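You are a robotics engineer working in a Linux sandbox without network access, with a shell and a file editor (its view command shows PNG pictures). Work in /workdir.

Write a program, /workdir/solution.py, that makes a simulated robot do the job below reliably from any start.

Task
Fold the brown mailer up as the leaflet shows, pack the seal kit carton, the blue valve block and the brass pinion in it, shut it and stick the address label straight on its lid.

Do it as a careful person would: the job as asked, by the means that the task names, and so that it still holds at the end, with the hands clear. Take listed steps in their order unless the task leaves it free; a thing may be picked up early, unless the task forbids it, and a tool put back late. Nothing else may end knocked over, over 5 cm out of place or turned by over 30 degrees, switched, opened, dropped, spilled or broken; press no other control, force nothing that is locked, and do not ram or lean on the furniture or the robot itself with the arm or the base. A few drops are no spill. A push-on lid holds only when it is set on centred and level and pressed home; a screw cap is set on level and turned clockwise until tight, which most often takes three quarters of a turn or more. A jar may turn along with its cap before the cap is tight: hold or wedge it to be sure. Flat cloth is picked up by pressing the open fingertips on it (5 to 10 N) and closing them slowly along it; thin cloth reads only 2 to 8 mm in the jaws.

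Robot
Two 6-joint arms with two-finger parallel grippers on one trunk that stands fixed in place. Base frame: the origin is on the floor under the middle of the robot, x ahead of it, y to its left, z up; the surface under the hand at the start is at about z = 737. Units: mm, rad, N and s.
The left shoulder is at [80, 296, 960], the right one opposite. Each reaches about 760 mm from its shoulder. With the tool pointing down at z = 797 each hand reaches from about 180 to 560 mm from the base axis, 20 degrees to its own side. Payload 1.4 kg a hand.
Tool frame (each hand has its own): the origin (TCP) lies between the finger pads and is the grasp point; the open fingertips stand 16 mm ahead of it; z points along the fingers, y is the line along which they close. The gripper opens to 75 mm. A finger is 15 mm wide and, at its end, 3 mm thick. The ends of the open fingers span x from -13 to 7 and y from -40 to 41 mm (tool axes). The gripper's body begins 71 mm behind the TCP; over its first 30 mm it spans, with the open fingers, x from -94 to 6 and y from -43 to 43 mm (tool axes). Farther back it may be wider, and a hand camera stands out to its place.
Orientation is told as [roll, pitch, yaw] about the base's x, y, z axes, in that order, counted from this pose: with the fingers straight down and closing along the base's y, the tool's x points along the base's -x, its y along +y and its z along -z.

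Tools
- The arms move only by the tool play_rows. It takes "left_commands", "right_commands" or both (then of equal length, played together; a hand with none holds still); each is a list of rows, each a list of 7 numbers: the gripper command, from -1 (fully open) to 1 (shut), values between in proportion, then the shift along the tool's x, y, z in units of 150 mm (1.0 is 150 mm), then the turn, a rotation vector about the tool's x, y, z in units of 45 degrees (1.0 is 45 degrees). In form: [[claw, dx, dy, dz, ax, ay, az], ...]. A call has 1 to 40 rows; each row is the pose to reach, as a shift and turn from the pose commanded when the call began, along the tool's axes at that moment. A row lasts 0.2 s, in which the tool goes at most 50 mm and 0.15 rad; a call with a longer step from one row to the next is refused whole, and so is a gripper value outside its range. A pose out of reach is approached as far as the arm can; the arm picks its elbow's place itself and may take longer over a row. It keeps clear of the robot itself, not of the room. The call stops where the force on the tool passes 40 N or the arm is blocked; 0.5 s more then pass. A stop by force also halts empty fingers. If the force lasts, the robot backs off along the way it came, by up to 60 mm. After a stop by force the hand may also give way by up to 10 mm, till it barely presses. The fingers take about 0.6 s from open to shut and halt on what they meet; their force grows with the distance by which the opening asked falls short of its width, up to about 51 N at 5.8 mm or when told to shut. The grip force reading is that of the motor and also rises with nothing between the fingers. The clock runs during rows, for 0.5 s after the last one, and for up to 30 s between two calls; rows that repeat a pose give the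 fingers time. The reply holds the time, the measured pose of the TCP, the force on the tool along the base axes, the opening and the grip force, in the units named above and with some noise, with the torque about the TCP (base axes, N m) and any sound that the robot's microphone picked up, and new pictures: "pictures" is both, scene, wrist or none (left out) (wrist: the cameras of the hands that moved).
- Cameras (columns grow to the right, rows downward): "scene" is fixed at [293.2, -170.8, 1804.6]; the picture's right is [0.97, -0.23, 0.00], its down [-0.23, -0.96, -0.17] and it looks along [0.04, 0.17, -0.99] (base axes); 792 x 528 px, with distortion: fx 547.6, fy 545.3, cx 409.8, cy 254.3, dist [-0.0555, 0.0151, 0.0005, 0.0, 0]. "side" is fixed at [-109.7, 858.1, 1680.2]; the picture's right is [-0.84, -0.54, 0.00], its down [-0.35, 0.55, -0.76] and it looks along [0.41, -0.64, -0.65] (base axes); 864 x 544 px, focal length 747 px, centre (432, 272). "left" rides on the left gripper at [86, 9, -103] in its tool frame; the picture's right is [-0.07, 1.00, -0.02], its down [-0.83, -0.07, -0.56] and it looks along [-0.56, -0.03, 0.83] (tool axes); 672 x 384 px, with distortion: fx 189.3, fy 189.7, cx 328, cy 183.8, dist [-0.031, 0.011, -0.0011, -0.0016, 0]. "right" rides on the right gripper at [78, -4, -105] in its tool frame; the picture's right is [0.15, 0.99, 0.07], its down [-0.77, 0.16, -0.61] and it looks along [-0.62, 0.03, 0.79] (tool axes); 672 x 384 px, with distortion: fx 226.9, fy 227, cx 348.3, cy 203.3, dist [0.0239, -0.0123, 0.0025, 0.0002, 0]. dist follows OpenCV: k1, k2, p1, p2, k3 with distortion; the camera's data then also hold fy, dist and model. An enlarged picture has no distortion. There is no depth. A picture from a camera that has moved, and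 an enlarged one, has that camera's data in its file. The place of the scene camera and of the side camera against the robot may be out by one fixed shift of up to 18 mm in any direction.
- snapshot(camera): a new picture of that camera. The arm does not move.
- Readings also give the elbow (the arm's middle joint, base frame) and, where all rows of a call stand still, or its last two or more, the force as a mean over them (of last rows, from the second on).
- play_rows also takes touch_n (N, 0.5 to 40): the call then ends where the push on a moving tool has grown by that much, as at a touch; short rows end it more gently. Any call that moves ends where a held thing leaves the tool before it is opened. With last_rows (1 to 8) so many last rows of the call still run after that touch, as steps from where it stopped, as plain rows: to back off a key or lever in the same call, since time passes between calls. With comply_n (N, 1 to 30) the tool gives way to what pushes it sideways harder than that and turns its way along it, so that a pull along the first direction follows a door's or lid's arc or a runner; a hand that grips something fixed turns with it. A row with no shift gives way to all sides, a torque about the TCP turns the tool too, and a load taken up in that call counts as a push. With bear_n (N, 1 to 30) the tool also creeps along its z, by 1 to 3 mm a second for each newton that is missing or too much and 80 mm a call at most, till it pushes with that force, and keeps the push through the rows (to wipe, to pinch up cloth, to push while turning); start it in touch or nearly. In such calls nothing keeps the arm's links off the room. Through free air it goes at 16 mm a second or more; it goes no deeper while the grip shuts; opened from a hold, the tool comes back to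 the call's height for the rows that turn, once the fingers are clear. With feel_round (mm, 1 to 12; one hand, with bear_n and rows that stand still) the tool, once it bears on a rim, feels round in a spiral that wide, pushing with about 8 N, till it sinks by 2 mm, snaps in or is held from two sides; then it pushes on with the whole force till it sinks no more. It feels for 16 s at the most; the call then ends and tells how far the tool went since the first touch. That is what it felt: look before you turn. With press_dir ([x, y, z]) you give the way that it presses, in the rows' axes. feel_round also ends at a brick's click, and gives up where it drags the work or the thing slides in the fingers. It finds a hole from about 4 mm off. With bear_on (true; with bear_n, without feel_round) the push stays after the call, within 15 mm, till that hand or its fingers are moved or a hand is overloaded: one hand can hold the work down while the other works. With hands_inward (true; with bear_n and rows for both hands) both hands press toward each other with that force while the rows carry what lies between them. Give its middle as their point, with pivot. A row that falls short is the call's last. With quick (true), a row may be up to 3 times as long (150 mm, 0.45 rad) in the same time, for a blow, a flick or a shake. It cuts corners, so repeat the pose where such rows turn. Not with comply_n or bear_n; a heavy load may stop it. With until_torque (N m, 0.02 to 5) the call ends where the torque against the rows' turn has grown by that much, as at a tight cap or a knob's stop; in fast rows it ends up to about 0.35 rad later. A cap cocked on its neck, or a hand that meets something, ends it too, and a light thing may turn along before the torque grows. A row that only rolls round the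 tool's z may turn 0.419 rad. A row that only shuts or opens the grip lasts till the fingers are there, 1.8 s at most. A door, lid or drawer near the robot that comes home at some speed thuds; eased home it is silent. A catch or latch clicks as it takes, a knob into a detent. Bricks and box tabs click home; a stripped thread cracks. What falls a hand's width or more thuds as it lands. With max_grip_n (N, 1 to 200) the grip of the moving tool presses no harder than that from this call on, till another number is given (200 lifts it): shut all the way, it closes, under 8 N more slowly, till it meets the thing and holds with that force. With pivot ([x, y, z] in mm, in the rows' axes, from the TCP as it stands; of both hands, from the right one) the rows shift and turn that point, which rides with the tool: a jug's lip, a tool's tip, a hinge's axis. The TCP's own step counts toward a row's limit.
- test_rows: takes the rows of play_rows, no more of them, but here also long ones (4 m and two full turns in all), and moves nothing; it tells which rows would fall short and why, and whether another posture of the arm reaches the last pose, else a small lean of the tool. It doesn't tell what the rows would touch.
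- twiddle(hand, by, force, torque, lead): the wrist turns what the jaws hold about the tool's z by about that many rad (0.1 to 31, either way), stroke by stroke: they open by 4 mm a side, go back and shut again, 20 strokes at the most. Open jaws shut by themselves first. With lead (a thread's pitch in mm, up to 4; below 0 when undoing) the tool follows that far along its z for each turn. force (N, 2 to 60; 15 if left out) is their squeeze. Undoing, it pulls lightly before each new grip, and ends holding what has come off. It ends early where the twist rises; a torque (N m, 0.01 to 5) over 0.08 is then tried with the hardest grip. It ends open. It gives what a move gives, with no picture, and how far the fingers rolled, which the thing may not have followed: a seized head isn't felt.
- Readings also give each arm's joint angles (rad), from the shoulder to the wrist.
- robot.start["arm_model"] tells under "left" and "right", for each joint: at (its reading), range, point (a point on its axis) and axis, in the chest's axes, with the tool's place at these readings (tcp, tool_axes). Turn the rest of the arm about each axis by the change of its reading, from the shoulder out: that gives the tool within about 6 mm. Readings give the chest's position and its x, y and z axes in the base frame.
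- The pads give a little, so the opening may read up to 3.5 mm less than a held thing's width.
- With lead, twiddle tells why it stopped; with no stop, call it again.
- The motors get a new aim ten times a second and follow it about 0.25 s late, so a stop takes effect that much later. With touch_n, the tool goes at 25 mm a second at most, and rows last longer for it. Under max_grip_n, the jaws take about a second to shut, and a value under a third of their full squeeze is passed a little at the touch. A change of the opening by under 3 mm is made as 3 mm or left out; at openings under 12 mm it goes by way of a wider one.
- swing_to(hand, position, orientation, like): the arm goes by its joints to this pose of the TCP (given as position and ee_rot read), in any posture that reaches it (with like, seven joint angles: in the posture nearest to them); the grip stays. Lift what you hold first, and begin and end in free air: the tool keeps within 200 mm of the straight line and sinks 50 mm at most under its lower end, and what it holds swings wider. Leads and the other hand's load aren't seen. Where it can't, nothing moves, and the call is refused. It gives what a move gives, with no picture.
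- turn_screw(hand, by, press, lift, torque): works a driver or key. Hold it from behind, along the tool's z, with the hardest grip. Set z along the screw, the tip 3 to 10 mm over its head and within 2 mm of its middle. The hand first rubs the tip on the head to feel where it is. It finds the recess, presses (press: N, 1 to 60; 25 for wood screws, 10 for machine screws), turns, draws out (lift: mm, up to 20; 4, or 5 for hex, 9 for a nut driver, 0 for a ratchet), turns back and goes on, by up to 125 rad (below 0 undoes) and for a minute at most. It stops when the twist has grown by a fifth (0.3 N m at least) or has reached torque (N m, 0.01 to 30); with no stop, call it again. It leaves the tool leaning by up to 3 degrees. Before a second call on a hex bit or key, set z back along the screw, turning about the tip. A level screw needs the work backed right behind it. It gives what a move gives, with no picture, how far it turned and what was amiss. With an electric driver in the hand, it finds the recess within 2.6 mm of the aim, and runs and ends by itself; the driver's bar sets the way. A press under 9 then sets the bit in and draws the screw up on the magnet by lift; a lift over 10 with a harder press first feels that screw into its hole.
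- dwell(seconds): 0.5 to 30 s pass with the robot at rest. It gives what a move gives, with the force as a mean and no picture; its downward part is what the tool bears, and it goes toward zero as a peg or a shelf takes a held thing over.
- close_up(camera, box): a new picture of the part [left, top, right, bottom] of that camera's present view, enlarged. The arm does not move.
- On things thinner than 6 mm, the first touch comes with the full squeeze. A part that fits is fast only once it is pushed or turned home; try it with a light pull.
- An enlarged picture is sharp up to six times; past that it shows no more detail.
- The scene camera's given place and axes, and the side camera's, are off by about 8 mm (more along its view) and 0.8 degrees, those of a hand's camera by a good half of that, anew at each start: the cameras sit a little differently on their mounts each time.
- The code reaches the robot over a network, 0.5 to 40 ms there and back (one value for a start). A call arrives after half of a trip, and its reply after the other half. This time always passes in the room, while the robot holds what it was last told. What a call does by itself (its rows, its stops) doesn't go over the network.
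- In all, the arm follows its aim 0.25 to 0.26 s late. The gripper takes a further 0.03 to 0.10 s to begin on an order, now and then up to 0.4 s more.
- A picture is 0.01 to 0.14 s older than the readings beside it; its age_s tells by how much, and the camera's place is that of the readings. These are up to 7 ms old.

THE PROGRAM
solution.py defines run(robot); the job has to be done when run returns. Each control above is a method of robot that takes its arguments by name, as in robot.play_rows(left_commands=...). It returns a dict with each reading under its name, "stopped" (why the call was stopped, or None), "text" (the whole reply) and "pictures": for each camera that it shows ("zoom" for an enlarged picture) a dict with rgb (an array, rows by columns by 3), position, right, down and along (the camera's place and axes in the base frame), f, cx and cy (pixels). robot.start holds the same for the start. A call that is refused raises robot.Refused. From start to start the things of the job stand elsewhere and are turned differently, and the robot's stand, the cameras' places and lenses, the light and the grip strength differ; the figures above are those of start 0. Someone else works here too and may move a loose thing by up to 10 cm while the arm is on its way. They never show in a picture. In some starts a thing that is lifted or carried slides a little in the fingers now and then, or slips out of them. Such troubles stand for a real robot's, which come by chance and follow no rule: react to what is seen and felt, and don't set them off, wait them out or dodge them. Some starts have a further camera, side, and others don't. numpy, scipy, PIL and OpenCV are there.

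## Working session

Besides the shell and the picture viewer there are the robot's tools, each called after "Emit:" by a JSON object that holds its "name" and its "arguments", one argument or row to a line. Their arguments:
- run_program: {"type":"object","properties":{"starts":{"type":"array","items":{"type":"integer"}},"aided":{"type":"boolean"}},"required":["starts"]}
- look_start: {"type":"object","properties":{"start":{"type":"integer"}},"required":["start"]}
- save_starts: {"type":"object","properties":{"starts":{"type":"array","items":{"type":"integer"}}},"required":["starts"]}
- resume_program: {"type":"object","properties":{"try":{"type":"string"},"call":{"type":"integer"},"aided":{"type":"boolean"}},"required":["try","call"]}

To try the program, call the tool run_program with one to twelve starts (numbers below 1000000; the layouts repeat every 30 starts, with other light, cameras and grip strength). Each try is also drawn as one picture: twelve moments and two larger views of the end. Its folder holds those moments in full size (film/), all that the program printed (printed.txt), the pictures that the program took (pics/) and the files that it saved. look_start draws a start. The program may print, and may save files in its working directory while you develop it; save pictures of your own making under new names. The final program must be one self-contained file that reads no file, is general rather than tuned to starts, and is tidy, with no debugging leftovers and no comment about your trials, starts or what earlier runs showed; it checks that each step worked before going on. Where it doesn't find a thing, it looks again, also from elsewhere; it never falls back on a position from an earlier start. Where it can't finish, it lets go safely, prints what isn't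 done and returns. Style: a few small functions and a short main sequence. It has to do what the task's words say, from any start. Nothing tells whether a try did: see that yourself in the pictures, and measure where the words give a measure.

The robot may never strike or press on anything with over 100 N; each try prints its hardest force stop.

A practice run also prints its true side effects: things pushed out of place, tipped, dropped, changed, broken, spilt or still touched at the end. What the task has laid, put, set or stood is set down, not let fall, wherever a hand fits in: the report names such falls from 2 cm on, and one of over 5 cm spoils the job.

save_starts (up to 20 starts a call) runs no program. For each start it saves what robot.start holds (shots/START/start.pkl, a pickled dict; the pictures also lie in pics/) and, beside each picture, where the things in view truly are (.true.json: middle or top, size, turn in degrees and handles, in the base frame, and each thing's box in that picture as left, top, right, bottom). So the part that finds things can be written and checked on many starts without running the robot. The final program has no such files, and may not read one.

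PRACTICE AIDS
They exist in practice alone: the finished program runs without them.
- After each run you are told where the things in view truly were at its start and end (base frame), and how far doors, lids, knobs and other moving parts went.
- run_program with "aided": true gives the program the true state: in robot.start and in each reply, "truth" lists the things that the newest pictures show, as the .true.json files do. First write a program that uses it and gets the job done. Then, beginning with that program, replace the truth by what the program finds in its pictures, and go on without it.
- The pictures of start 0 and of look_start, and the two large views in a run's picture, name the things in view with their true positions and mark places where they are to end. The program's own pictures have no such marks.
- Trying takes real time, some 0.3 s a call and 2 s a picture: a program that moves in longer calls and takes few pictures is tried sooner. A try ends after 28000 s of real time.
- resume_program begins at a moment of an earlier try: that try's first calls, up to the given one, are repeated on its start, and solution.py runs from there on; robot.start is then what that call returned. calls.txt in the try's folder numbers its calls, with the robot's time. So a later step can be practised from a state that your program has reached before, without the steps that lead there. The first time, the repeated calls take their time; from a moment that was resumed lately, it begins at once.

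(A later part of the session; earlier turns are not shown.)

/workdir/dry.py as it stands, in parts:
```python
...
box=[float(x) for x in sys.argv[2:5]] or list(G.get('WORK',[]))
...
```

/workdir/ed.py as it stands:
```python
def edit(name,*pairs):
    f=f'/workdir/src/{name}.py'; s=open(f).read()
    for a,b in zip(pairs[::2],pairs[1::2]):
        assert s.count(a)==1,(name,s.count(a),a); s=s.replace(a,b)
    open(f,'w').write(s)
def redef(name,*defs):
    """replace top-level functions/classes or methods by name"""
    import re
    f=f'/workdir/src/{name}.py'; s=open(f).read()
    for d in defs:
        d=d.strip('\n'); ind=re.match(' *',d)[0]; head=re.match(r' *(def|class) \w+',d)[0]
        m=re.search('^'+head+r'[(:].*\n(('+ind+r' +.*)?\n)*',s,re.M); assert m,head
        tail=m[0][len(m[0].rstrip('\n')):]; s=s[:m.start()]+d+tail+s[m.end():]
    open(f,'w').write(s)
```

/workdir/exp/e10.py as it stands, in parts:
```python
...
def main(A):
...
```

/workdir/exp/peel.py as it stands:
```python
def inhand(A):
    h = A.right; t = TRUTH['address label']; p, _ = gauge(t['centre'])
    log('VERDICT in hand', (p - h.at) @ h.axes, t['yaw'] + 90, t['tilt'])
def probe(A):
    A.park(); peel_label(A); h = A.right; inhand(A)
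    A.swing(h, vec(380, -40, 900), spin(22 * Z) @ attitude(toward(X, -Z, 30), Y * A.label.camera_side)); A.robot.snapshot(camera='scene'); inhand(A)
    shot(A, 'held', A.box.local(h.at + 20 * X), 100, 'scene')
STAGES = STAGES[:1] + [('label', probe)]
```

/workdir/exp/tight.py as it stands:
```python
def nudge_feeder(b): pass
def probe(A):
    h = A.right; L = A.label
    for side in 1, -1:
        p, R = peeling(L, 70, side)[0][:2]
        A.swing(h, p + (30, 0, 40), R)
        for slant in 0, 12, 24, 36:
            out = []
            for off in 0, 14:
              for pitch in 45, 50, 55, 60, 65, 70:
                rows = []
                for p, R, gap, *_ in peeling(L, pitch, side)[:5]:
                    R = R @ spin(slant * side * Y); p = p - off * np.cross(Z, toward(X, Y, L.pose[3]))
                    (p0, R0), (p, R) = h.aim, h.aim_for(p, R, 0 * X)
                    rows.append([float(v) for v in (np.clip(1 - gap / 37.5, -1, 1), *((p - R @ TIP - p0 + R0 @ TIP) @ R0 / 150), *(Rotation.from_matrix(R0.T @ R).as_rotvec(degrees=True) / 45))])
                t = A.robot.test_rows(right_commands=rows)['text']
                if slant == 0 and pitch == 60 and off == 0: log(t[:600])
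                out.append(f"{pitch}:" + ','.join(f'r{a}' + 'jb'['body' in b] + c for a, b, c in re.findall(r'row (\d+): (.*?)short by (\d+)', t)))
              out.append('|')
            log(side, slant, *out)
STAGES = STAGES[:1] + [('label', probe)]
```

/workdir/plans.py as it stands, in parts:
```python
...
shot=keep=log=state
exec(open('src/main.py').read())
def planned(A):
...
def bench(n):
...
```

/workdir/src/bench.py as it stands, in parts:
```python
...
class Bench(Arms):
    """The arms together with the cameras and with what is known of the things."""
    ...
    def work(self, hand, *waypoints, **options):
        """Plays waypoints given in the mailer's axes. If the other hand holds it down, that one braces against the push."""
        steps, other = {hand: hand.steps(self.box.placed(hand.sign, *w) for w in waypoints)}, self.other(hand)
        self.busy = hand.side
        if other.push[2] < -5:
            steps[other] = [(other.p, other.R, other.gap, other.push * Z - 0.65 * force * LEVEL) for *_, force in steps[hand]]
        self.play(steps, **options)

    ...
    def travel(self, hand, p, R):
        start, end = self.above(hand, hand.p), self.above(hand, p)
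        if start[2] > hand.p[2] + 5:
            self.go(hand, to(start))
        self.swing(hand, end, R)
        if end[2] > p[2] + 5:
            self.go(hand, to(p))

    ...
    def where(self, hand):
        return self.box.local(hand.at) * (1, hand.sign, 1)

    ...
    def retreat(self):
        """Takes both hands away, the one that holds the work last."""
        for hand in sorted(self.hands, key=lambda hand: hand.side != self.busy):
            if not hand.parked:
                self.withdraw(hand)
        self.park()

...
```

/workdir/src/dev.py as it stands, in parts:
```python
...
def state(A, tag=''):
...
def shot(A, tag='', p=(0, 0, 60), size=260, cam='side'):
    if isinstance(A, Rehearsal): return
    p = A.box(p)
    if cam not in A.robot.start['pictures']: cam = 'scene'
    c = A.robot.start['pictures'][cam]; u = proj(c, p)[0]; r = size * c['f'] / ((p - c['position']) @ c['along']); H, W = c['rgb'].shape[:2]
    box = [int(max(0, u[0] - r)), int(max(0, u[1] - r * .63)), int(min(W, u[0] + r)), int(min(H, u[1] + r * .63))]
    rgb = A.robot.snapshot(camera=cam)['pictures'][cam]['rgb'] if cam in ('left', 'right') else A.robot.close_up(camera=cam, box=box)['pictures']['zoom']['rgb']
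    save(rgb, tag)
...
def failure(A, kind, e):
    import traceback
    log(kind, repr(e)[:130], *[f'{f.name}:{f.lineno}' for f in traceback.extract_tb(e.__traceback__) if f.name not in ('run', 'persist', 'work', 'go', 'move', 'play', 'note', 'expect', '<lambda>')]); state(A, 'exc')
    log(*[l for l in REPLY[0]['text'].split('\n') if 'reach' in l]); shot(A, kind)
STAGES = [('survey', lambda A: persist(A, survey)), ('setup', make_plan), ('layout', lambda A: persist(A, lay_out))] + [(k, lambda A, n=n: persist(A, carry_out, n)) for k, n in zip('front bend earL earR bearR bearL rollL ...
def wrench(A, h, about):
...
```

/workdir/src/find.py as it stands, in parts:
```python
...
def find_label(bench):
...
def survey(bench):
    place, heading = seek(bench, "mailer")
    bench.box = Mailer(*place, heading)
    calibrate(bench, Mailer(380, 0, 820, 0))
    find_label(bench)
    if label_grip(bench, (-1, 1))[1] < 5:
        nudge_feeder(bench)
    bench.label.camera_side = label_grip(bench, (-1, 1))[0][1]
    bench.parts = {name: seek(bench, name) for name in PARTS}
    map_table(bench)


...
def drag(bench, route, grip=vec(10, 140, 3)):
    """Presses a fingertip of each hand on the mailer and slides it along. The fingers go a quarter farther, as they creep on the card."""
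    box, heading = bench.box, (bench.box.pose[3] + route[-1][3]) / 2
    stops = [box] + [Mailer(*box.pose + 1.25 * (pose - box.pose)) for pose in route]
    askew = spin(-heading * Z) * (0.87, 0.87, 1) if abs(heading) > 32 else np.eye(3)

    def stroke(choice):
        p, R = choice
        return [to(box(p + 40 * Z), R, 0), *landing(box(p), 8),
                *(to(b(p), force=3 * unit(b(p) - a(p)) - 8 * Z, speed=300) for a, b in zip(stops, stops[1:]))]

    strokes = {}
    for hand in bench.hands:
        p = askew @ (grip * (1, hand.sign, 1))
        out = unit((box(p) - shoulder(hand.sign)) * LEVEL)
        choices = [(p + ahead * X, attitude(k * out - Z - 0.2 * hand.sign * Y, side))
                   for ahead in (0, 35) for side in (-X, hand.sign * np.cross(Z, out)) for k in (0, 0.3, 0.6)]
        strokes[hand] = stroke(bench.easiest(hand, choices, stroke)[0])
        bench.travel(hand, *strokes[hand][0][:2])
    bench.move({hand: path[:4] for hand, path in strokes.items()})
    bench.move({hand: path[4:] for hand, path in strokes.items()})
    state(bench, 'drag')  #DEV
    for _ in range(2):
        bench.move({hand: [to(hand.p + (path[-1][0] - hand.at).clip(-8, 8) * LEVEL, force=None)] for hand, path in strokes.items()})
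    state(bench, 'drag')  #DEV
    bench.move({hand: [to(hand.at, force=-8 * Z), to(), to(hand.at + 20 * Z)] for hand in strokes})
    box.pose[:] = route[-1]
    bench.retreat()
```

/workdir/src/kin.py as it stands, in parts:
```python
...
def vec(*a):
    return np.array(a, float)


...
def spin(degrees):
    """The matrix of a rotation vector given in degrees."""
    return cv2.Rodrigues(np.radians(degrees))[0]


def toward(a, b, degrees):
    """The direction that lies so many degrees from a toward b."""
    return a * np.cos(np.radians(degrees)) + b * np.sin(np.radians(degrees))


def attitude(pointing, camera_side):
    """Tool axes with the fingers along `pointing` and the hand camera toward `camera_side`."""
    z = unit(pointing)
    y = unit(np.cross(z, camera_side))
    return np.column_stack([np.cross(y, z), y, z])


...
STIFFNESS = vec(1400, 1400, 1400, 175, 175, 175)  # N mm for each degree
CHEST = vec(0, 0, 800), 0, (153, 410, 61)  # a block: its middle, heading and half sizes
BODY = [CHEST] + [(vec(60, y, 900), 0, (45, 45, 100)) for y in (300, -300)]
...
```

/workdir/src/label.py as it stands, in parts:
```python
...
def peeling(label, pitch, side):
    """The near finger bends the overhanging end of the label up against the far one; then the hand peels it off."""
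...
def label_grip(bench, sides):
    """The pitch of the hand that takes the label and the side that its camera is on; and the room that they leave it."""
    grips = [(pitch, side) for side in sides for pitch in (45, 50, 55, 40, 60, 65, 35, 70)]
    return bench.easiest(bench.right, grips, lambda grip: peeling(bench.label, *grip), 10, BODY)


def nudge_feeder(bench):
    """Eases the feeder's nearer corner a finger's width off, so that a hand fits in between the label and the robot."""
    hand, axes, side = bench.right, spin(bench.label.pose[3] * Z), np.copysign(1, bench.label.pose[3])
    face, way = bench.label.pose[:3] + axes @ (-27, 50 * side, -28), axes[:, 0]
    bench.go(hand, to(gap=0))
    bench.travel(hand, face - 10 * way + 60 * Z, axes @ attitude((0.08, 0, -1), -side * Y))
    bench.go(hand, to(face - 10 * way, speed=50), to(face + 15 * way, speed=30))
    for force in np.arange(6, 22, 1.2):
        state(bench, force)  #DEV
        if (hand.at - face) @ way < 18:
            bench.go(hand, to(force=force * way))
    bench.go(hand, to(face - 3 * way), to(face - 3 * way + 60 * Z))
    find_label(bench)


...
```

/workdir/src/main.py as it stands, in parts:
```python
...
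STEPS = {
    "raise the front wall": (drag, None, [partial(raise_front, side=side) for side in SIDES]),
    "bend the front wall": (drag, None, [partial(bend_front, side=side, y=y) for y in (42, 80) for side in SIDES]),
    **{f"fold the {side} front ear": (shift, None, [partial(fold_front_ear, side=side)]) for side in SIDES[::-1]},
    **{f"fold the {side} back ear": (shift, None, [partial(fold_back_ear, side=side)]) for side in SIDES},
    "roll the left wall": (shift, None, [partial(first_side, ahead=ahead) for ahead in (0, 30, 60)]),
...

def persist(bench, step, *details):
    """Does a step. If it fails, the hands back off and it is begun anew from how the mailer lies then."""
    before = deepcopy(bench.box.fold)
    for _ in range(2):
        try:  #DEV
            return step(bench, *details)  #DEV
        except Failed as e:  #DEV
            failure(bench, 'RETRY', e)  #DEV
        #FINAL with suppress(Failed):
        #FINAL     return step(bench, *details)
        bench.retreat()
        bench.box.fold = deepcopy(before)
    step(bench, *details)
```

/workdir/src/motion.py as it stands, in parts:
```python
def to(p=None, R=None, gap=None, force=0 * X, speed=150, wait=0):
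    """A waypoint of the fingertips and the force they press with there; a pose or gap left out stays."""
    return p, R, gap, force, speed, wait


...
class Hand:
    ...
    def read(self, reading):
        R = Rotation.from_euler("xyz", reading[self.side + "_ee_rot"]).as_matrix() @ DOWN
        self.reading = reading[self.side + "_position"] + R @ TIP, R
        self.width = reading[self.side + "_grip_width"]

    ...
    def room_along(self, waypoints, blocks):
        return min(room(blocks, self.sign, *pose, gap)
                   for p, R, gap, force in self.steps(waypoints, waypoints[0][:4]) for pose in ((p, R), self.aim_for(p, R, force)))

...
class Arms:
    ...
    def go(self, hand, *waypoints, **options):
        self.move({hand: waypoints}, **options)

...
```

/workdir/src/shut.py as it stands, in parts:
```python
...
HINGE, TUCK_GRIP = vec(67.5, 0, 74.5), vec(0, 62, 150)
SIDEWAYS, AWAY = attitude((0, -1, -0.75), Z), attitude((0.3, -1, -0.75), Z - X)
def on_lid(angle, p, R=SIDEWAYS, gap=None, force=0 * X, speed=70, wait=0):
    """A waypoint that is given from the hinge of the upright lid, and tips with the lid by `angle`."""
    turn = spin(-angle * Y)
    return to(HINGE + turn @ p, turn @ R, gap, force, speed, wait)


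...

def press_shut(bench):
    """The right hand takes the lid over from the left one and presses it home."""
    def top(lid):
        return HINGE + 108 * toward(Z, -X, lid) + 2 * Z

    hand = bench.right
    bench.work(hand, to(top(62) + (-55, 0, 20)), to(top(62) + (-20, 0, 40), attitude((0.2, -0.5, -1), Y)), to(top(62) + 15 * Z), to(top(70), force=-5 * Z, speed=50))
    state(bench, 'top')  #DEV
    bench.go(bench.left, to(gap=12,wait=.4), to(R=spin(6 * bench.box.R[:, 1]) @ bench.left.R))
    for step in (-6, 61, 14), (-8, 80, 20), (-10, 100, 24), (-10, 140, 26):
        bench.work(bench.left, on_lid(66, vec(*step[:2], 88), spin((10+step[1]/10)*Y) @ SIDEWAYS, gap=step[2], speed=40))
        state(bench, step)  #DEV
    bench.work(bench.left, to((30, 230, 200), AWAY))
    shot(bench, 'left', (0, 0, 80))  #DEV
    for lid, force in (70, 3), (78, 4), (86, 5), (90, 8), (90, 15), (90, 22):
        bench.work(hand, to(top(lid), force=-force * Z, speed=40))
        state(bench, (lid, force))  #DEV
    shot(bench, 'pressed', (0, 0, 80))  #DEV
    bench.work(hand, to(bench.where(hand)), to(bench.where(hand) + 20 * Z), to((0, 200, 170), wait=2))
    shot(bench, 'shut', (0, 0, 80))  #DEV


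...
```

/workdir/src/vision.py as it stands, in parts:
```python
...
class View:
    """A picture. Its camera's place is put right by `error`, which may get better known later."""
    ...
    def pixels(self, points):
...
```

```bash
cd /workdir && python3 - <<'E'
s=open('exp/tight.py').read()
s=s.replace("for p, R, gap, *_ in peeling(L, pitch, side)[:5]:\n","for p, *_ in peeling(L, pitch, side)[:5]:\n                    R, gap = peeling(L, pitch, side)[0][1:3]\n")
open('exp/tight.py','w').write(s)
E
./mk exp/tight.py from=083_start6:label
```

```text
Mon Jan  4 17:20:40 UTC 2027
resume 083_start6 call 38
```

Emit:
{"name": "resume_program", "arguments": {
  "try": "083_start6",
  "call": 38,
  "aided": true
}}

```text
start 6: the program ran to its end; ended at 38 s after 98 calls; force stops 0; side effects: none; picture: runs/084_start6/film.png
truly, at the start (base frame, mm): brown mailer middle [317.0, 80.0, 739.0], turned -114.0 degrees; seal kit carton middle [449.0, 458.0, 746.0], turned 51.0 degrees; brown mailer inside top [321.0, 78.0, 741.0], turned -114.0 degrees; blue valve block middle [573.0, 240.0, 746.0], turned 172.0 degrees; brass pinion middle [368.0, 377.0, 746.0], turned -91.0 degrees; address label middle [247.0, -403.0, 813.0], turned -108.0 degrees; brown mailer right outer wall middle [258.0, -52.0, 739.0], turned to -0.0 degrees (shut 90.0, open 0.0); brown mailer right wall top middle [241.0, -89.0, 739.0], turned to 0.0 degrees (shut 90.0, open 0.0); brown mailer right inner wall middle [225.0, -124.0, 739.0], turned to 0.0 degrees (shut 90.0, open 0.0); brown mailer right back ear middle [354.0, -85.0, 739.0], turned to 0.0 degrees (shut 90.0, open 0.0); brown mailer right front ear middle [169.0, -1.0, 739.0], turned to -0.0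 degrees (shut 90.0, open 0.0); brown mailer back wall middle [411.0, 38.0, 739.0], turned to -0.0 degrees (shut 90.0, open 0.0); brown mailer front wall middle [224.0, 122.0, 739.0], turned to 0.0 degrees (shut 90.0, open 0.0); brown mailer right lid wing middle [453.0, -118.0, 739.0], turned to 0.0 degrees (shut 90.0, open 0.0); brown mailer lid middle [504.0, -4.0, 739.0], turned to -0.0 degrees (shut 90.0, open 0.0); brown mailer left outer wall middle [377.0, 212.0, 739.0], turned to 0.0 degrees (shut 90.0, open 0.0)
truly, at the end (base frame, mm): brown mailer middle [317.0, 80.0, 739.0], turned -114.0 degrees; seal kit carton middle [449.0, 458.0, 746.0], turned 51.0 degrees; brown mailer inside top [321.0, 78.0, 741.0], turned -114.0 degrees; blue valve block middle [573.0, 240.0, 746.0], turned 172.0 degrees; brass pinion middle [368.0, 377.0, 746.0], turned -91.0 degrees; address label middle [247.0, -403.0, 813.0], turned -108.0 degrees; label feeder middle [280.0, -413.0, 775.0], turned -108.0 degrees; brown mailer right inner wall middle [225.0, -124.0, 739.0], turned to 0.0 degrees (shut 90.0, open 0.0); brown mailer right wall top middle [241.0, -89.0, 739.0], turned to 0.0 degrees (shut 90.0, open 0.0); brown mailer right back ear middle [354.0, -85.0, 739.0], turned to 0.0 degrees (shut 90.0, open 0.0); brown mailer right outer wall middle [258.0, -52.0, 739.0], turned to -0.0 degrees (shut 90.0, open 0.0); brown mailer right lid wing middle [453.0, -118.0, 739.0], turned to 0.0 degrees (shut 90.0, open 0.0)
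truly, parts that move: brown mailer right outer wall turns from 90 (shut) to 0 (open) degrees: -0 at the start, -0 to -0 on the way, -0 at the end; brown mailer right wall top turns from 90 (shut) to 0 (open) degrees: 0 at the start, 0 to 0 on the way, 0 at the end; brown mailer right inner wall turns from 90 (shut) to 0 (open) degrees: 0 at the start, 0 to 0 on the way, 0 at the end; brown mailer right back ear turns from 90 (shut) to 0 (open) degrees: 0 at the start, 0 to 0 on the way, 0 at the end; brown mailer right front ear turns from 90 (shut) to 0 (open) degrees: -0 at the start, -0 to -0 on the way, -0 at the end; brown mailer back wall turns from 90 (shut) to 0 (open) degrees: -0 at the start, -0 to -0 on the way, -0 at the end; brown mailer front wall turns from 90 (shut) to 0 (open) degrees: 0 at the start, 0 to 0 on the way, 0 at the end; brown mailer right lid wing turns from 90 (shut) to 0 (open) degrees: 0 at the start, 0 to 0 on the way, 0 at the end
```

```bash
cd /workdir && cat runs/084*/log.txt | sed 's/  */ /g' | cut -c1-330 | grep -v '^ \(mailer\|cal\|carton\|block\|pinion\)'
```

```text
== label call 38
right hand would fall short: row 2, 3, 4, 5 (row 2: the arm would meet the robot's body; short by 35.0 mm and 0.0 rad; no clear posture reaches the last pose from here; it does with the tool turned by [0.175, 0.489, 0.017] rad about the base axes)
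1 0 45:r2b56 50:r2b46 55:r2b41 60:r2b35 65:r2b28 70:r2b18 | 45:r2b56 50:r2b50 55:r2b45 60:r2b40 65:r2b33 70:r2b23 |
1 12 45:r1b8 50:r2b63 55:r2b44 60:r2b38 65:r2b31 70:r2b23 | 45:r1b10 50:r2b65 55:r2b46 60:r2b41 65:r2b35 70:r2b26 |
1 24 45:r1b13 50:r1b6 55:r2b47 60:r2b41 65:r2b36 70:r2b29 | 45:r1b14 50:r1b6 55:r2b49 60:r2b44 65:r2b38 70:r2b32 |
1 36 45:r1b16 50:r1b7 55:r2b52 60:r2b45 65:r2b41 70:r2b35 | 45:r1b17 50:r1b3 55:r2b50 60:r2b46 65:r2b42 70:r2b37 |
right hand would fall short: row 1, 2, 3, 4, 5 (row 1: the arm would meet the robot's body; short by 6.0 mm and 0.017 rad; no clear posture reaches the last pose from here; it does with the tool turned by [-0.175, 0.471, -0.175] rad about the base axes)
-1 0 45:r1b22 50:r1b18 55:r1b13 60:r1b6 65:r2b32 70:r2b19 | 45:r1b17 50:r1b18 55:r1b14 60:r1b5 65:r2b38 70:r2b26 |
-1 12 45:r1b26 50:r1b22 55:r1b16 60:r1b9 65:r2b31 70:r2b19 | 45:r1j26 50:r1j23 55:r1j16 60:r1j9 65:r1j3 70:r2b26 |
-1 24 45:r1j32 50:r1j29 55:r1j25 60:r1j20 65:r1j16 70:r1j11 | 45:r1j39 50:r1j35 55:r1j31 60:r1j27 65:r1j23 70:r1j18 |
-1 36 45:r1j43 50:r1j40 55:r1j36 60:r1j32 65:r1j28 70:r1j23 | 45:r1j49 50:r1j46 55:r1j42 60:r1j38 65:r1j34 70:r1j30 |
[label done] 37 l=(-495,305,218 e 6,-16,-0 w75 F0.5,0.0,-0.2 N4) r=(127,-457,200 e -1,0,-1 w75 F0.0,0.0,-0.4 N3) box=317,80,739,-24,0
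```

```bash
cd /workdir && cat > /tmp/n.py <<'E'
exec(open('plans.py').read().split("def one")[0])
B=bench(6)
for x,y,h in ((260,-399,-25),(272,-394,-31),(283,-390,-37),(292,-387,-42)):
    B.label.pose[:]=x,y,816,h
    print(h,x,*[f"{p}/{s}:{B.right.room_along(peeling(B.label,p,s),BODY):.0f}" for s in (-1,1) for p in (45,50,55,60,65,70)])
import pickle
d=pickle.load(open('runs/083_start6/k01.pkl','rb')); v=View(d['views'][0][0],vec(0,0,0,0,0,0))
d2=pickle.load(open('runs/075_start66/k05.pkl','rb'))
import glob,json
f=sorted(glob.glob('runs/075_start66/pics/*scene.png'))[1]; print(f)
c=pickle.load(open('shots/66/start.pkl','rb'))['pictures']['scene'] if os.path.exists('shots/66') else None
st=pickle.load(open('shots/6/start.pkl','rb'))['pictures']['scene']
f=sorted(glob.glob('runs/083_start6/pics/*scene.png'))[-1]; im=cv2.imread(f)
v=View(st,vec(-2.4,-7.5,-12.9,-.2,-.2,-.2)); im=cv2.resize(im,None,fx=1.5,fy=1.5)
for y in (-450,-410,410,450):
    for z in (853,):
        u=v.pixels(vec(143,y,z))*1.5; cv2.circle(im,tuple(u.astype(int)),3,(0,0,255),-1)
cv2.imwrite('pics/m.png',im[im.shape[0]//2:])
E
python3 /tmp/n.py 2>&1 | sed 's/np.float64//' | cut -c1-150
```

```text
-25 260 45/-1:-23 50/-1:-17 55/-1:-10 60/-1:-5 65/-1:-3 70/-1:-1 45/1:-18 50/1:-15 55/1:-12 60/1:-8 65/1:-5 70/1:-3
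-31 272 45/-1:-11 50/-1:-5 55/-1:-2 60/-1:1 65/-1:3 70/-1:5 45/1:-17 50/1:-12 55/1:-7 60/1:-5 65/1:-4 70/1:-2
-37 283 45/-1:-2 50/-1:1 55/-1:4 60/-1:7 65/-1:11 70/-1:13 45/1:-19 50/1:-15 55/1:-10 60/1:-8 65/1:-5 70/1:-3
-42 292 45/-1:-6 50/-1:-2 55/-1:3 60/-1:8 65/-1:14 70/-1:20 45/1:-16 50/1:-11 55/1:-9 60/1:-8 65/1:-5 70/1:-3
runs/075_start66/pics/003_scene.png
```

View /workdir/pics/m.png

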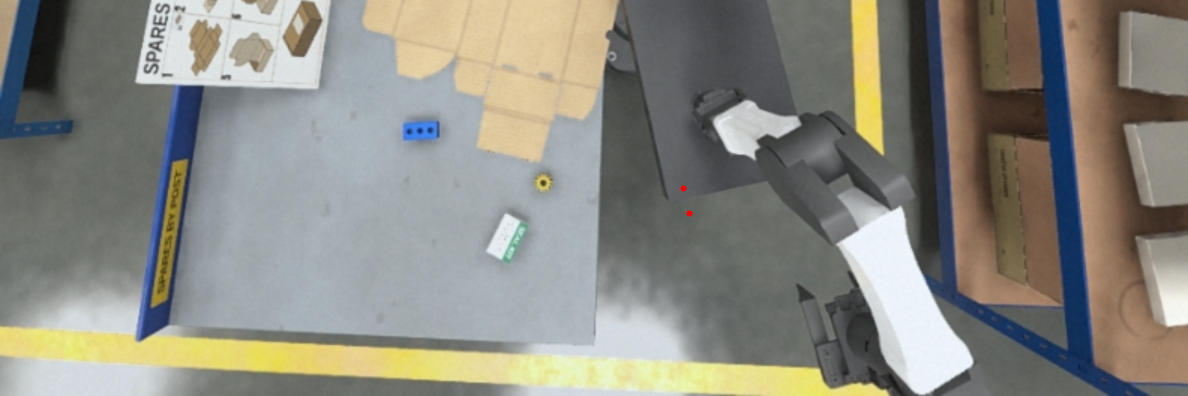

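```bash
cd /workdir && python3 - <<'E'
exec(open('/workdir/ed.py').read())
redef('label','''
def nudge_feeder(bench):
    """Eases the feeder off and round by a corner, so that a hand fits in between the label and the robot."""
    hand, axes, side = bench.right, spin(bench.label.pose[3] * Z), -np.copysign(1, bench.label.pose[3])
    face, way = bench.label.pose[:3] + axes @ (-27, 50 * side, -28), axes[:, 0]
    bench.go(hand, to(gap=0))
    bench.travel(hand, face - 10 * way + 60 * Z, axes @ attitude((0.15, 0, -1), -side * Y))
    bench.go(hand, to(face - 10 * way, speed=50), to(face + 15 * way, speed=30))
    while (hand.at - face) @ way < 18 and hand.push @ way < 22:
        bench.go(hand, to(force=max(hand.push @ way + 1, 6) * way))
        state(bench, 'nudge')  #DEV
    bench.go(hand, to(face - 3 * way), to(face - 3 * way + 60 * Z))
    find_label(bench)
''')
edit('label','*grip), 10, BODY)','*grip), 7, BODY)')
edit('kin','(153, 410, 61)','(153, 425, 61)')
edit('find','''    if label_grip(bench, (-1, 1))[1] < 5:
        nudge_feeder(bench)
''','''    for _ in range(2):
        if label_grip(bench, (-1, 1))[1] < 5:
            nudge_feeder(bench)
''')
E
./mk exp/peel.py
```

```text
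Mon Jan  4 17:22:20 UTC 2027
```

Emit:
{"name": "run_program", "arguments": {
  "starts": [66,6,27],
  "aided": true
}}

```text
start 66: the program ran to its end; ended at 91 s after 82 calls; force stops 0; side effects: sp label is still touched; picture: runs/085_start66/film.png
truly, at the start (base frame, mm): brown mailer middle [317.0, 80.0, 739.0], turned -114.0 degrees; seal kit carton middle [450.0, 458.0, 746.0], turned 51.0 degrees; brown mailer inside top [321.0, 78.0, 741.0], turned -114.0 degrees; blue valve block middle [573.0, 240.0, 746.0], turned 172.0 degrees; brass pinion middle [368.0, 377.0, 746.0], turned -91.0 degrees; address label middle [246.0, -403.0, 813.0], turned -108.0 degrees; brown mailer right outer wall middle [258.0, -52.0, 739.0], turned to -0.0 degrees (shut 90.0, open 0.0); brown mailer right wall top middle [241.0, -89.0, 739.0], turned to 0.0 degrees (shut 90.0, open 0.0); brown mailer right front ear middle [169.0, -1.0, 739.0], turned to -0.0 degrees (shut 90.0, open 0.0); brown mailer right back ear middle [354.0, -85.0, 739.0], turned to 0.0 degrees (shut 90.0, open 0.0); brown mailer right inner wall middle [225.0, -124.0, 739.0], turned to 0.0 degrees (shut 90.0, open 0.0); brown mailer front wall middle [224.0, 122.0, 739.0], turned to 0.0 degrees (shut 90.0, open 0.0); brown mailer back wall middle [411.0, 37.0, 739.0], turned to -0.0 degrees (shut 90.0, open 0.0); brown mailer left front ear middle [280.0, 245.0, 739.0], turned to -0.0 degrees (shut 90.0, open 0.0); brown mailer left outer wall middle [377.0, 212.0, 739.0], turned to 0.0 degrees (shut 90.0, open 0.0); brown mailer left wall top middle [393.0, 248.0, 739.0], turned to 0.0 degrees (shut 90.0, open 0.0)
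truly, at the end (base frame, mm): brown mailer middle [317.0, 80.0, 739.0], turned -114.0 degrees; seal kit carton middle [450.0, 458.0, 746.0], turned 51.0 degrees; brown mailer inside top [321.0, 78.0, 741.0], turned -114.0 degrees; blue valve block middle [573.0, 240.0, 746.0], turned 172.0 degrees; brass pinion middle [368.0, 377.0, 746.0], turned -91.0 degrees; address label middle [405.0, -24.0, 879.0], turned -68.0 degrees; brown mailer right back ear middle [354.0, -85.0, 739.0], turned to 0.0 degrees (shut 90.0, open 0.0); brown mailer back wall middle [411.0, 37.0, 739.0], turned to -0.0 degrees (shut 90.0, open 0.0); brown mailer right outer wall middle [258.0, -52.0, 739.0], turned to -0.0 degrees (shut 90.0, open 0.0); brown mailer right lid wing middle [453.0, -118.0, 739.0], turned to 0.0 degrees (shut 90.0, open 0.0); brown mailer right wall top middle [241.0, -89.0, 739.0], turned to 0.0 degrees (shut 90.0, open 0.0); brown mailer lid middle [504.0, -4.0, 739.0], turned to -0.0 degrees (shut 90.0, open 0.0); brown mailer right inner wall middle [225.0, -124.0, 739.0], turned to 0.0 degrees (shut 90.0, open 0.0); brown mailer right front ear middle [169.0, -1.0, 739.0], turned to -0.0 degrees (shut 90.0, open 0.0); brown mailer front wall middle [224.0, 122.0, 739.0], turned to 0.0 degrees (shut 90.0, open 0.0); brown mailer left back ear middle [465.0, 161.0, 739.0], turned to 0.0 degrees (shut 90.0, open 0.0)
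truly, parts that move: brown mailer right outer wall turns from 90 (shut) to 0 (open) degrees: -0 at the start, -0 to -0 on the way, -0 at the end; brown mailer right wall top turns from 90 (shut) to 0 (open) degrees: 0 at the start, 0 to 0 on the way, 0 at the end; brown mailer right front ear turns from 90 (shut) to 0 (open) degrees: -0 at the start, -0 to -0 on the way, -0 at the end; brown mailer right back ear turns from 90 (shut) to 0 (open) degrees: 0 at the start, 0 to 0 on the way, 0 at the end; brown mailer right inner wall turns from 90 (shut) to 0 (open) degrees: 0 at the start, 0 to 0 on the way, 0 at the end; brown mailer front wall turns from 90 (shut) to 0 (open) degrees: 0 at the start, 0 to 0 on the way, 0 at the end; brown mailer back wall turns from 90 (shut) to 0 (open) degrees: -0 at the start, -0 to -0 on the way, -0 at the end; brown mailer left front ear turns from 90 (shut) to 0 (open) degrees: -0 at the start, -0 to -0 on the way, -0 at the end

start 6: the program ran to its end; ended at 90 s after 82 calls; force stops 0; side effects: sp label is still touched; picture: runs/085_start6/film.png
truly, at the start (base frame, mm): brown mailer middle [317.0, 80.0, 739.0], turned -114.0 degrees; seal kit carton middle [449.0, 458.0, 746.0], turned 51.0 degrees; brown mailer inside top [321.0, 78.0, 741.0], turned -114.0 degrees; blue valve block middle [573.0, 240.0, 746.0], turned 172.0 degrees; brass pinion middle [368.0, 377.0, 746.0], turned -91.0 degrees; address label middle [247.0, -403.0, 813.0], turned -108.0 degrees; brown mailer right outer wall middle [258.0, -52.0, 739.0], turned to -0.0 degrees (shut 90.0, open 0.0); brown mailer right wall top middle [241.0, -89.0, 739.0], turned to 0.0 degrees (shut 90.0, open 0.0); brown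 mailer right inner wall middle [225.0, -124.0, 739.0], turned to 0.0 degrees (shut 90.0, open 0.0); brown mailer right back ear middle [354.0, -85.0, 739.0], turned to 0.0 degrees (shut 90.0, open 0.0); brown mailer right front ear middle [169.0, -1.0, 739.0], turned to -0.0 degrees (shut 90.0, open 0.0); brown mailer back wall middle [411.0, 38.0, 739.0], turned to -0.0 degrees (shut 90.0, open 0.0); brown mailer front wall middle [224.0, 122.0, 739.0], turned to 0.0 degrees (shut 90.0, open 0.0); brown mailer right lid wing middle [453.0, -118.0, 739.0], turned to 0.0 degrees (shut 90.0, open 0.0); brown mailer lid middle [504.0, -4.0, 739.0], turned to -0.0 degrees (shut 90.0, open 0.0); brown mailer left outer wall middle [377.0, 212.0, 739.0], turned to 0.0 degrees (shut 90.0, open 0.0)
truly, at the end (base frame, mm): brown mailer middle [317.0, 80.0, 739.0], turned -114.0 degrees; seal kit carton middle [449.0, 458.0, 746.0], turned 51.0 degrees; brown mailer inside top [321.0, 78.0, 741.0], turned -114.0 degrees; blue valve block middle [573.0, 240.0, 746.0], turned 172.0 degrees; brass pinion middle [368.0, 377.0, 746.0], turned -91.0 degrees; address label middle [407.0, -22.0, 877.0], turned -68.0 degrees; brown mailer right back ear middle [354.0, -85.0, 739.0], turned to 0.0 degrees (shut 90.0, open 0.0); brown mailer back wall middle [411.0, 38.0, 739.0], turned to -0.0 degrees (shut 90.0, open 0.0); brown mailer right outer wall middle [258.0, -52.0, 739.0], turned to -0.0 degrees (shut 90.0, open 0.0); brown mailer right lid wing middle [453.0, -118.0, 739.0], turned to 0.0 degrees (shut 90.0, open 0.0); brown mailer right wall top middle [241.0, -89.0, 739.0], turned to 0.0 degrees (shut 90.0, open 0.0); brown mailer lid middle [504.0, -4.0, 739.0],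 turned to -0.0 degrees (shut 90.0, open 0.0); brown mailer right inner wall middle [225.0, -124.0, 739.0], turned to 0.0 degrees (shut 90.0, open 0.0); brown mailer right front ear middle [169.0, -1.0, 739.0], turned to -0.0 degrees (shut 90.0, open 0.0); brown mailer front wall middle [224.0, 122.0, 739.0], turned to 0.0 degrees (shut 90.0, open 0.0); brown mailer left back ear middle [465.0, 161.0, 739.0], turned to 0.0 degrees (shut 90.0, open 0.0)
truly, parts that move: brown mailer right outer wall turns from 90 (shut) to 0 (open) degrees: -0 at the start, -0 to -0 on the way, -0 at the end; brown mailer right wall top turns from 90 (shut) to 0 (open) degrees: 0 at the start, 0 to 0 on the way, 0 at the end; brown mailer right inner wall turns from 90 (shut) to 0 (open) degrees: 0 at the start, 0 to 0 on the way, 0 at the end; brown mailer right back ear turns from 90 (shut) to 0 (open) degrees: 0 at the start, 0 to 0 on the way, 0 at the end; brown mailer right front ear turns from 90 (shut) to 0 (open) degrees: -0 at the start, -0 to -0 on the way, -0 at the end; brown mailer back wall turns from 90 (shut) to 0 (open) degrees: -0 at the start, -0 to -0 on the way, -0 at the end; brown mailer front wall turns from 90 (shut) to 0 (open) degrees: 0 at the start, 0 to 0 on the way, 0 at the end; brown mailer right lid wing turns from 90 (shut) to 0 (open) degrees: 0 at the start, 0 to 0 on the way, 0 at the end

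start 27: the program ran to its end; ended at 53 s after 50 calls; force stops 0; side effects: sp label is still touched; picture: runs/085_start27/film.png
truly, at the start (base frame, mm): brown mailer middle [357.0, -125.0, 750.0], turned -108.0 degrees; seal kit carton middle [558.0, 311.0, 756.0], turned 155.0 degrees; brown mailer inside top [361.0, -127.0, 751.0], turned -108.0 degrees; blue valve block middle [375.0, 172.0, 757.0], turned -75.0 degrees; brass pinion middle [493.0, 224.0, 757.0], turned 25.0 degrees; address label middle [273.0, -517.0, 823.0], turned -86.0 degrees; brown mailer right outer wall middle [311.0, -263.0, 750.0], turned to -0.0 degrees (shut 90.0, open 0.0); brown mailer back wall middle [455.0, -158.0, 750.0], turned to -0.0 degrees (shut 90.0, open 0.0); brown mailer right back ear middle [411.0, -286.0, 750.0], turned to 0.0 degrees (shut 90.0, open 0.0); brown mailer right wall top middle [298.0, -301.0, 750.0], turned to 0.0 degrees (shut 90.0, open 0.0); brown mailer front wall middle [259.0, -93.0, 750.0], turned to 0.0 degrees (shut 90.0, open 0.0); brown mailer right front ear middle [218.0, -221.0, 750.0], turned to -0.0 degrees (shut 90.0, open 0.0); brown mailer right inner wall middle [286.0, -338.0, 750.0], turned to 0.0 degrees (shut 90.0, open 0.0); brown mailer lid middle [551.0, -190.0, 750.0], turned to -0.0 degrees (shut 90.0, open 0.0); brown mailer right lid wing middle [512.0, -309.0, 750.0], turned to 0.0 degrees (shut 90.0, open 0.0); brown mailer left outer wall middle [403.0, 12.0, 750.0], turned to 0.0 degrees (shut 90.0, open 0.0)
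truly, at the end (base frame, mm): brown mailer middle [357.0, -125.0, 750.0], turned -108.0 degrees; seal kit carton middle [558.0, 311.0, 756.0], turned 155.0 degrees; brown mailer inside top [361.0, -127.0, 751.0], turned -108.0 degrees; blue valve block middle [375.0, 172.0, 757.0], turned -75.0 degrees; brass pinion middle [493.0, 224.0, 757.0], turned 25.0 degrees; address label middle [415.0, -35.0, 880.0], turned -68.0 degrees; brown mailer left outer wall middle [403.0, 12.0, 750.0], turned to 0.0 degrees (shut 90.0, open 0.0); brown mailer left wall top middle [415.0, 50.0, 750.0], turned to 0.0 degrees (shut 90.0, open 0.0); brown mailer left front ear middle [303.0, 35.0, 750.0], turned to -0.0 degrees (shut 90.0, open 0.0); brown mailer left back ear middle [496.0, -29.0, 750.0], turned to 0.0 degrees (shut 90.0, open 0.0); brown mailer front wall middle [259.0, -93.0, 750.0], turned to 0.0 degrees (shut 90.0, open 0.0); brown mailer back wall middle [455.0, -158.0, 750.0], turned to -0.0 degrees (shut 90.0, open 0.0); brown mailer left inner wall middle [428.0, 87.0, 750.0], turned to 0.0 degrees (shut 90.0, open 0.0); brown mailer left lid wing middle [591.0, -72.0, 750.0], turned to 0.0 degrees (shut 90.0, open 0.0); brown mailer lid middle [551.0, -190.0, 750.0], turned to -0.0 degrees (shut 90.0, open 0.0); brown mailer right outer wall middle [311.0, -263.0, 750.0], turned to -0.0 degrees (shut 90.0, open 0.0)
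truly, parts that move: brown mailer right outer wall turns from 90 (shut) to 0 (open) degrees: -0 at the start, -0 to -0 on the way, -0 at the end; brown mailer back wall turns from 90 (shut) to 0 (open) degrees: -0 at the start, -0 to -0 on the way, -0 at the end; brown mailer right back ear turns from 90 (shut) to 0 (open) degrees: 0 at the start, 0 to 0 on the way, 0 at the end; brown mailer right wall top turns from 90 (shut) to 0 (open) degrees: 0 at the start, 0 to 0 on the way, 0 at the end; brown mailer front wall turns from 90 (shut) to 0 (open) degrees: 0 at the start, 0 to 0 on the way, 0 at the end; brown mailer right front ear turns from 90 (shut) to 0 (open) degrees: -0 at the start, -0 to -0 on the way, -0 at the end; brown mailer right inner wall turns from 90 (shut) to 0 (open) degrees: 0 at the start, 0 to 0 on the way, 0 at the end; brown mailer lid turns from 90 (shut) to 0 (open) degrees: -0 at the start, -0 to -0 on the way, -0 at the end
```

```bash
cd /workdir && cat runs/085_start*/log.txt | sed 's/  */ /g' | cut -c1-200 | grep -v '^ \(mailer\|cal\|carton\|block\|pinion\)\|n1 \|\] [0-9]* $'
```

```text
== survey call 0
 label 1.00 n0 [ 264. -515.] 4 err [4.2 0.5] 1
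[survey done] 25 l=(-552,516,206 e 9,3,5 w75 F0.1,0.2,1.6 N2) r=(-189,-486,210 e -9,-19,1 w75 F-0.1,0.5,-1.7 N4) box=357,-125,750,-18,0
== label call 38
 label 1.00 n0 [ 264. -515.] 4 err [4.2 0.6] 1
 feeder 1.260178
grip ((45, 1), np.float64(14.499267269901509))
[start] 40 l=(-545,517,210 e 2,2,1 w75 F0.3,0.2,1.2 N1) r=(9,-412,75 e -1,1,-2 w28 F1.0,0.2,-1.2 N1)
[peeled] 50 r=(21,-404,179 e 1,-1,4 w0 F-1.5,-0.6,1.9 N2) label=32,-400,154,-68,52
 feeder 0.52745163
VERDICT in hand [-0.4 -9.4 26.5] 4.0 52
VERDICT in hand [-4.5 -4.9 31.9] 22.0 39
[label done] 52 r=(6,91,153 e -3,-1,-1 w0 F-2.2,-2.9,1.4 N1) label=27,104,132,-50,41
== survey call 0
 label 1.00 n0 [ 247. -406.] -18 err [2.4 4.2] 1
[nudge] 38 l=(-490,291,220 e 1,-2,-1 w75 F-0.0,-0.3,-0.6 N2) r=(101,-419,44 e 15,2,3 w0 F7.9,0.3,-1.7 N4) box=317,80,739,-24,0
[nudge] 41 r=(104,-417,46 e 11,1,1 w0 F11.0,0.4,-3.6 N13)
[nudge] 42 r=(113,-412,48 e 2,-5,-1 w0 F12.4,0.1,-4.1 N7) label=139,-465,76,-88,0
[nudge] 43 r=(123,-405,50 e -8,-12,-3 w0 F12.3,-0.9,-2.7 N11) label=144,-459,76,-91,0
 label 1.00 n0 [ 268. -400.] -28 err [2.7 3.6] 1
[nudge] 56 r=(126,-402,45 e 14,1,2 w0 F8.1,-0.9,-2.4 N13) label=148,-455,76,-94,0
[nudge] 58 r=(130,-401,47 e 10,0,0 w0 F10.8,-1.0,-3.2 N13) label=150,-454,76,-95,0
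[nudge] 59 r=(134,-399,48 e 5,-1,-1 w0 F11.5,-1.4,-3.7 N16) label=152,-453,76,-96,0
[nudge] 60 r=(140,-396,49 e -1,-5,-2 w0 F11.7,-1.7,-2.9 N13) label=156,-451,76,-98,0
[nudge] 60 r=(149,-390,50 e -10,-10,-3 w0 F11.6,-2.2,-1.8 N13) label=162,-447,76,-101,0
 label 1.00 n0 [ 287. -396.] -38 err [2.3 4.3] 0
[survey done] 65 r=(-34,-690,218 e -1,-0,1 w0 F-0.1,-0.0,0.4 N3) label=165,-444,76,-103,0
== label call 70
 label 1.00 n0 [ 287. -396.] -38 err [2.3 4.4] 0
 feeder 1.3952444
grip ((60, -1), np.float64(8.031578722850327))
[start] 77 r=(130,-432,75 e -1,-0,-1 w40 F1.7,-0.6,-2.6 N2)
[peeled] 89 r=(156,-439,197 e 1,0,2 w0 F-0.6,0.1,1.6 N2) label=171,-448,164,-104,65
 feeder 0.6942608
VERDICT in hand [ 6.1 2.3 37.5] -38.0 65
VERDICT in hand [ 5.3 5. 37.8] 22.0 40
[label done] 90 r=(100,-76,162 e -0,-1,-3 w0 F0.8,0.3,-0.1 N3) label=124,-57,140,-44,39
== survey call 0
 label 1.00 n0 [ 246. -406.] -18 err [2.2 2.4] 1
[nudge] 39 l=(-489,290,220 e 2,-1,-1 w75 F0.1,-0.3,-1.0 N1) r=(102,-421,44 e 13,3,3 w0 F7.5,0.6,-0.6 N14) box=317,80,739,-24,0
[nudge] 41 r=(103,-420,45 e 12,1,2 w0 F10.8,0.4,-2.2 N14)
[nudge] 42 label=133,-469,76,-84,0
[nudge] 42 r=(110,-416,47 e 5,-3,0 w0 F12.3,-0.1,-2.6 N11) label=137,-467,76,-86,0
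[nudge] 43 r=(118,-410,48 e -3,-9,-1 w0 F12.4,-0.8,-1.6 N14) label=142,-461,76,-89,0
 label 1.00 n0 [ 261. -401.] -26 err [1.2 2.2] 0
[nudge] 56 r=(120,-407,45 e 13,1,2 w0 F8.0,-0.7,-2.1 N11) label=144,-459,76,-91,0
[nudge] 58 r=(122,-407,46 e 11,0,1 w0 F11.0,-0.9,-3.4 N11)
[nudge] 60 r=(129,-403,47 e 4,-3,-0 w0 F12.2,-1.2,-3.0 N15) label=148,-456,76,-93,0
[nudge] 60 r=(140,-396,49 e -7,-10,-2 w0 F12.2,-2.0,-2.3 N13) label=156,-451,76,-97,0
 label 1.00 n0 [ 280. -397.] -35 err [1.7 2.4] -0
[survey done] 65 r=(-34,-692,218 e 0,0,1 w0 F0.2,0.3,1.0 N5) label=160,-448,76,-100,0
== label call 70
 label 1.00 n0 [ 280. -397.] -34 err [1.5 2.5] 0
 feeder 1.443414
grip ((65, -1), np.float64(7.450821844245098))
[start] 77 r=(128,-439,74 e -1,0,-1 w47 F0.5,-0.3,-0.9 N5)
[peeled] 89 r=(158,-444,201 e 0,-0,3 w0 F-1.0,0.3,2.2 N3) label=169,-451,170,-100,69
 feeder 0.6908361
VERDICT in hand [ 5.2 2. 33.5] -34.0 69
VERDICT in hand [ 0.6 4.3 34.5] 22.0 40
[label done] 91 r=(103,-79,161 e -2,0,-2 w0 F-0.1,0.1,0.4 N3) label=123,-59,140,-44,39
```

```bash
cd /workdir && python3 - <<'E'
exec(open('/workdir/ed.py').read())
s=open('src/main.py').read()
s=s[:s.index('def persist')]+'''def persist(bench, step):
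    """Does a step. If it fails, the hands back off and it is begun anew from how the mailer lies then."""
    before = deepcopy(bench.box.fold)
    for _ in range(2):
        try:  #DEV
            return step(bench)  #DEV
        except Failed as e:  #DEV
            failure(bench, 'RETRY', e)  #DEV
        #FINAL with suppress(Failed):
        #FINAL     return step(bench)
        bench.retreat()
        bench.box.fold = deepcopy(before)
    step(bench)


def run(robot):
    bench = Bench(robot)
    job = {"find the things": survey, "plan the work": make_plan, "lay the blank out": lay_out,
           **{name: partial(carry_out, name=name) for name in STEPS}, "check the label": check_label}
    try:
        for name in list(job):
            persist(bench, job[name])
            del job[name]
    except Failed as trouble:
        print(f"Stopped: {trouble}. Not done: {', '.join(job)}.")
        with suppress(Failed):
            bench.retreat()
'''
open('src/main.py','w').write(s)
edit('dev','persist(A, carry_out, n)','persist(A, partial(carry_out, name=n))')
redef('shut','''
def press_shut(bench):
    """The right hand takes the lid over from the left one, which slips out, and presses it home."""
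    def top(lid):
        return HINGE + 108 * toward(Z, -X, lid) + 2 * Z

    hand, holder, R = bench.right, bench.left, attitude((0.2, -0.5, -1), Y)
    bench.work(hand, to(top(62) + (-55, 0, 20)), to(top(62) + (-20, 0, 40), R), to(top(62) + 15 * Z), to(top(70), force=-5 * Z, speed=50))
    state(bench, 'top')  #DEV
    bench.go(holder, to(gap=12, wait=0.4), to(R=spin(6 * bench.box.R[:, 1]) @ holder.R))
    for x, y, gap in (-6, 61, 14), (-8, 80, 20), (-10, 100, 24), (-10, 140, 26):
        bench.work(holder, on_lid(66, vec(x, y, 88), spin((10 + y / 10) * Y) @ SIDEWAYS, gap, speed=40))
        state(bench, y)  #DEV
    bench.work(holder, to((30, 230, 200), AWAY))
    for lid, force in (70, 3), (78, 4), (86, 5), (90, 8), (90, 15), (90, 20):
        bench.work(hand, to(top(lid), force=-force * Z, speed=40))
        state(bench, (lid, force))  #DEV
    bench.work(hand, to(bench.where(hand)), to(bench.where(hand) + 20 * Z), to((0, 200, 170), wait=2))
    shot(bench, 'shut', (0, 0, 80))  #DEV
''')
E
grep -h ' n-1 ' runs/07[345]*/log.txt | awk '{print $1,$2}' | sort | awk '{a[$1]=a[$1]" "$2} END{for(k in a) print k a[k]}'; ./mk && python3 dry.py 0 2>&1 | tail -5 | cut -c1-200
```

```text
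pinion 0.16 0.42 0.44 0.44 0.46 0.47 0.50 0.51 0.52 0.54 0.55 0.58 0.60 0.60 0.61 0.62 0.63 0.63 0.64 0.66 0.66 0.67 0.68 0.68 0.69 0.70 0.71 0.72 0.72 0.72 0.72 0.74 0.74 0.75 0.76 0.79 0.79 0.80 0.83 0.86
block 0.45 0.45 0.46 0.57 0.58 0.60 0.62 0.62 0.66 0.66 0.66 0.67 0.67 0.67 0.68 0.68 0.69 0.69 0.69 0.69 0.70 0.70 0.71 0.71 0.71 0.71 0.72 0.72 0.72 0.72 0.74 0.74 0.75 0.75 0.75 0.76 0.76 0.77 0.78
carton -0.01 0.12 0.14 0.15 0.16 0.17 0.18 0.18 0.23 0.25 0.26 0.35 0.37 0.38 0.41 0.42 0.45 0.46 0.46 0.48 0.48 0.48 0.49 0.50 0.52 0.53 0.53 0.53 0.53 0.53 0.54 0.54 0.55 0.55 0.56 0.60 0.61 0.63 0.63 0.66 0.66 0.67 0.68
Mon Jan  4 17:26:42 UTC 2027
EXC ValueError('matmul: Input operand 1 does not have enough dimensions (has 0, gufunc core with signature (n?,k),(k,m?)->(n?,m?) requ make_plan:899 __init__:862 raise_front:1037 steps:196 <genexpr>:6
dry: t 21 calls 38
MB 188
```

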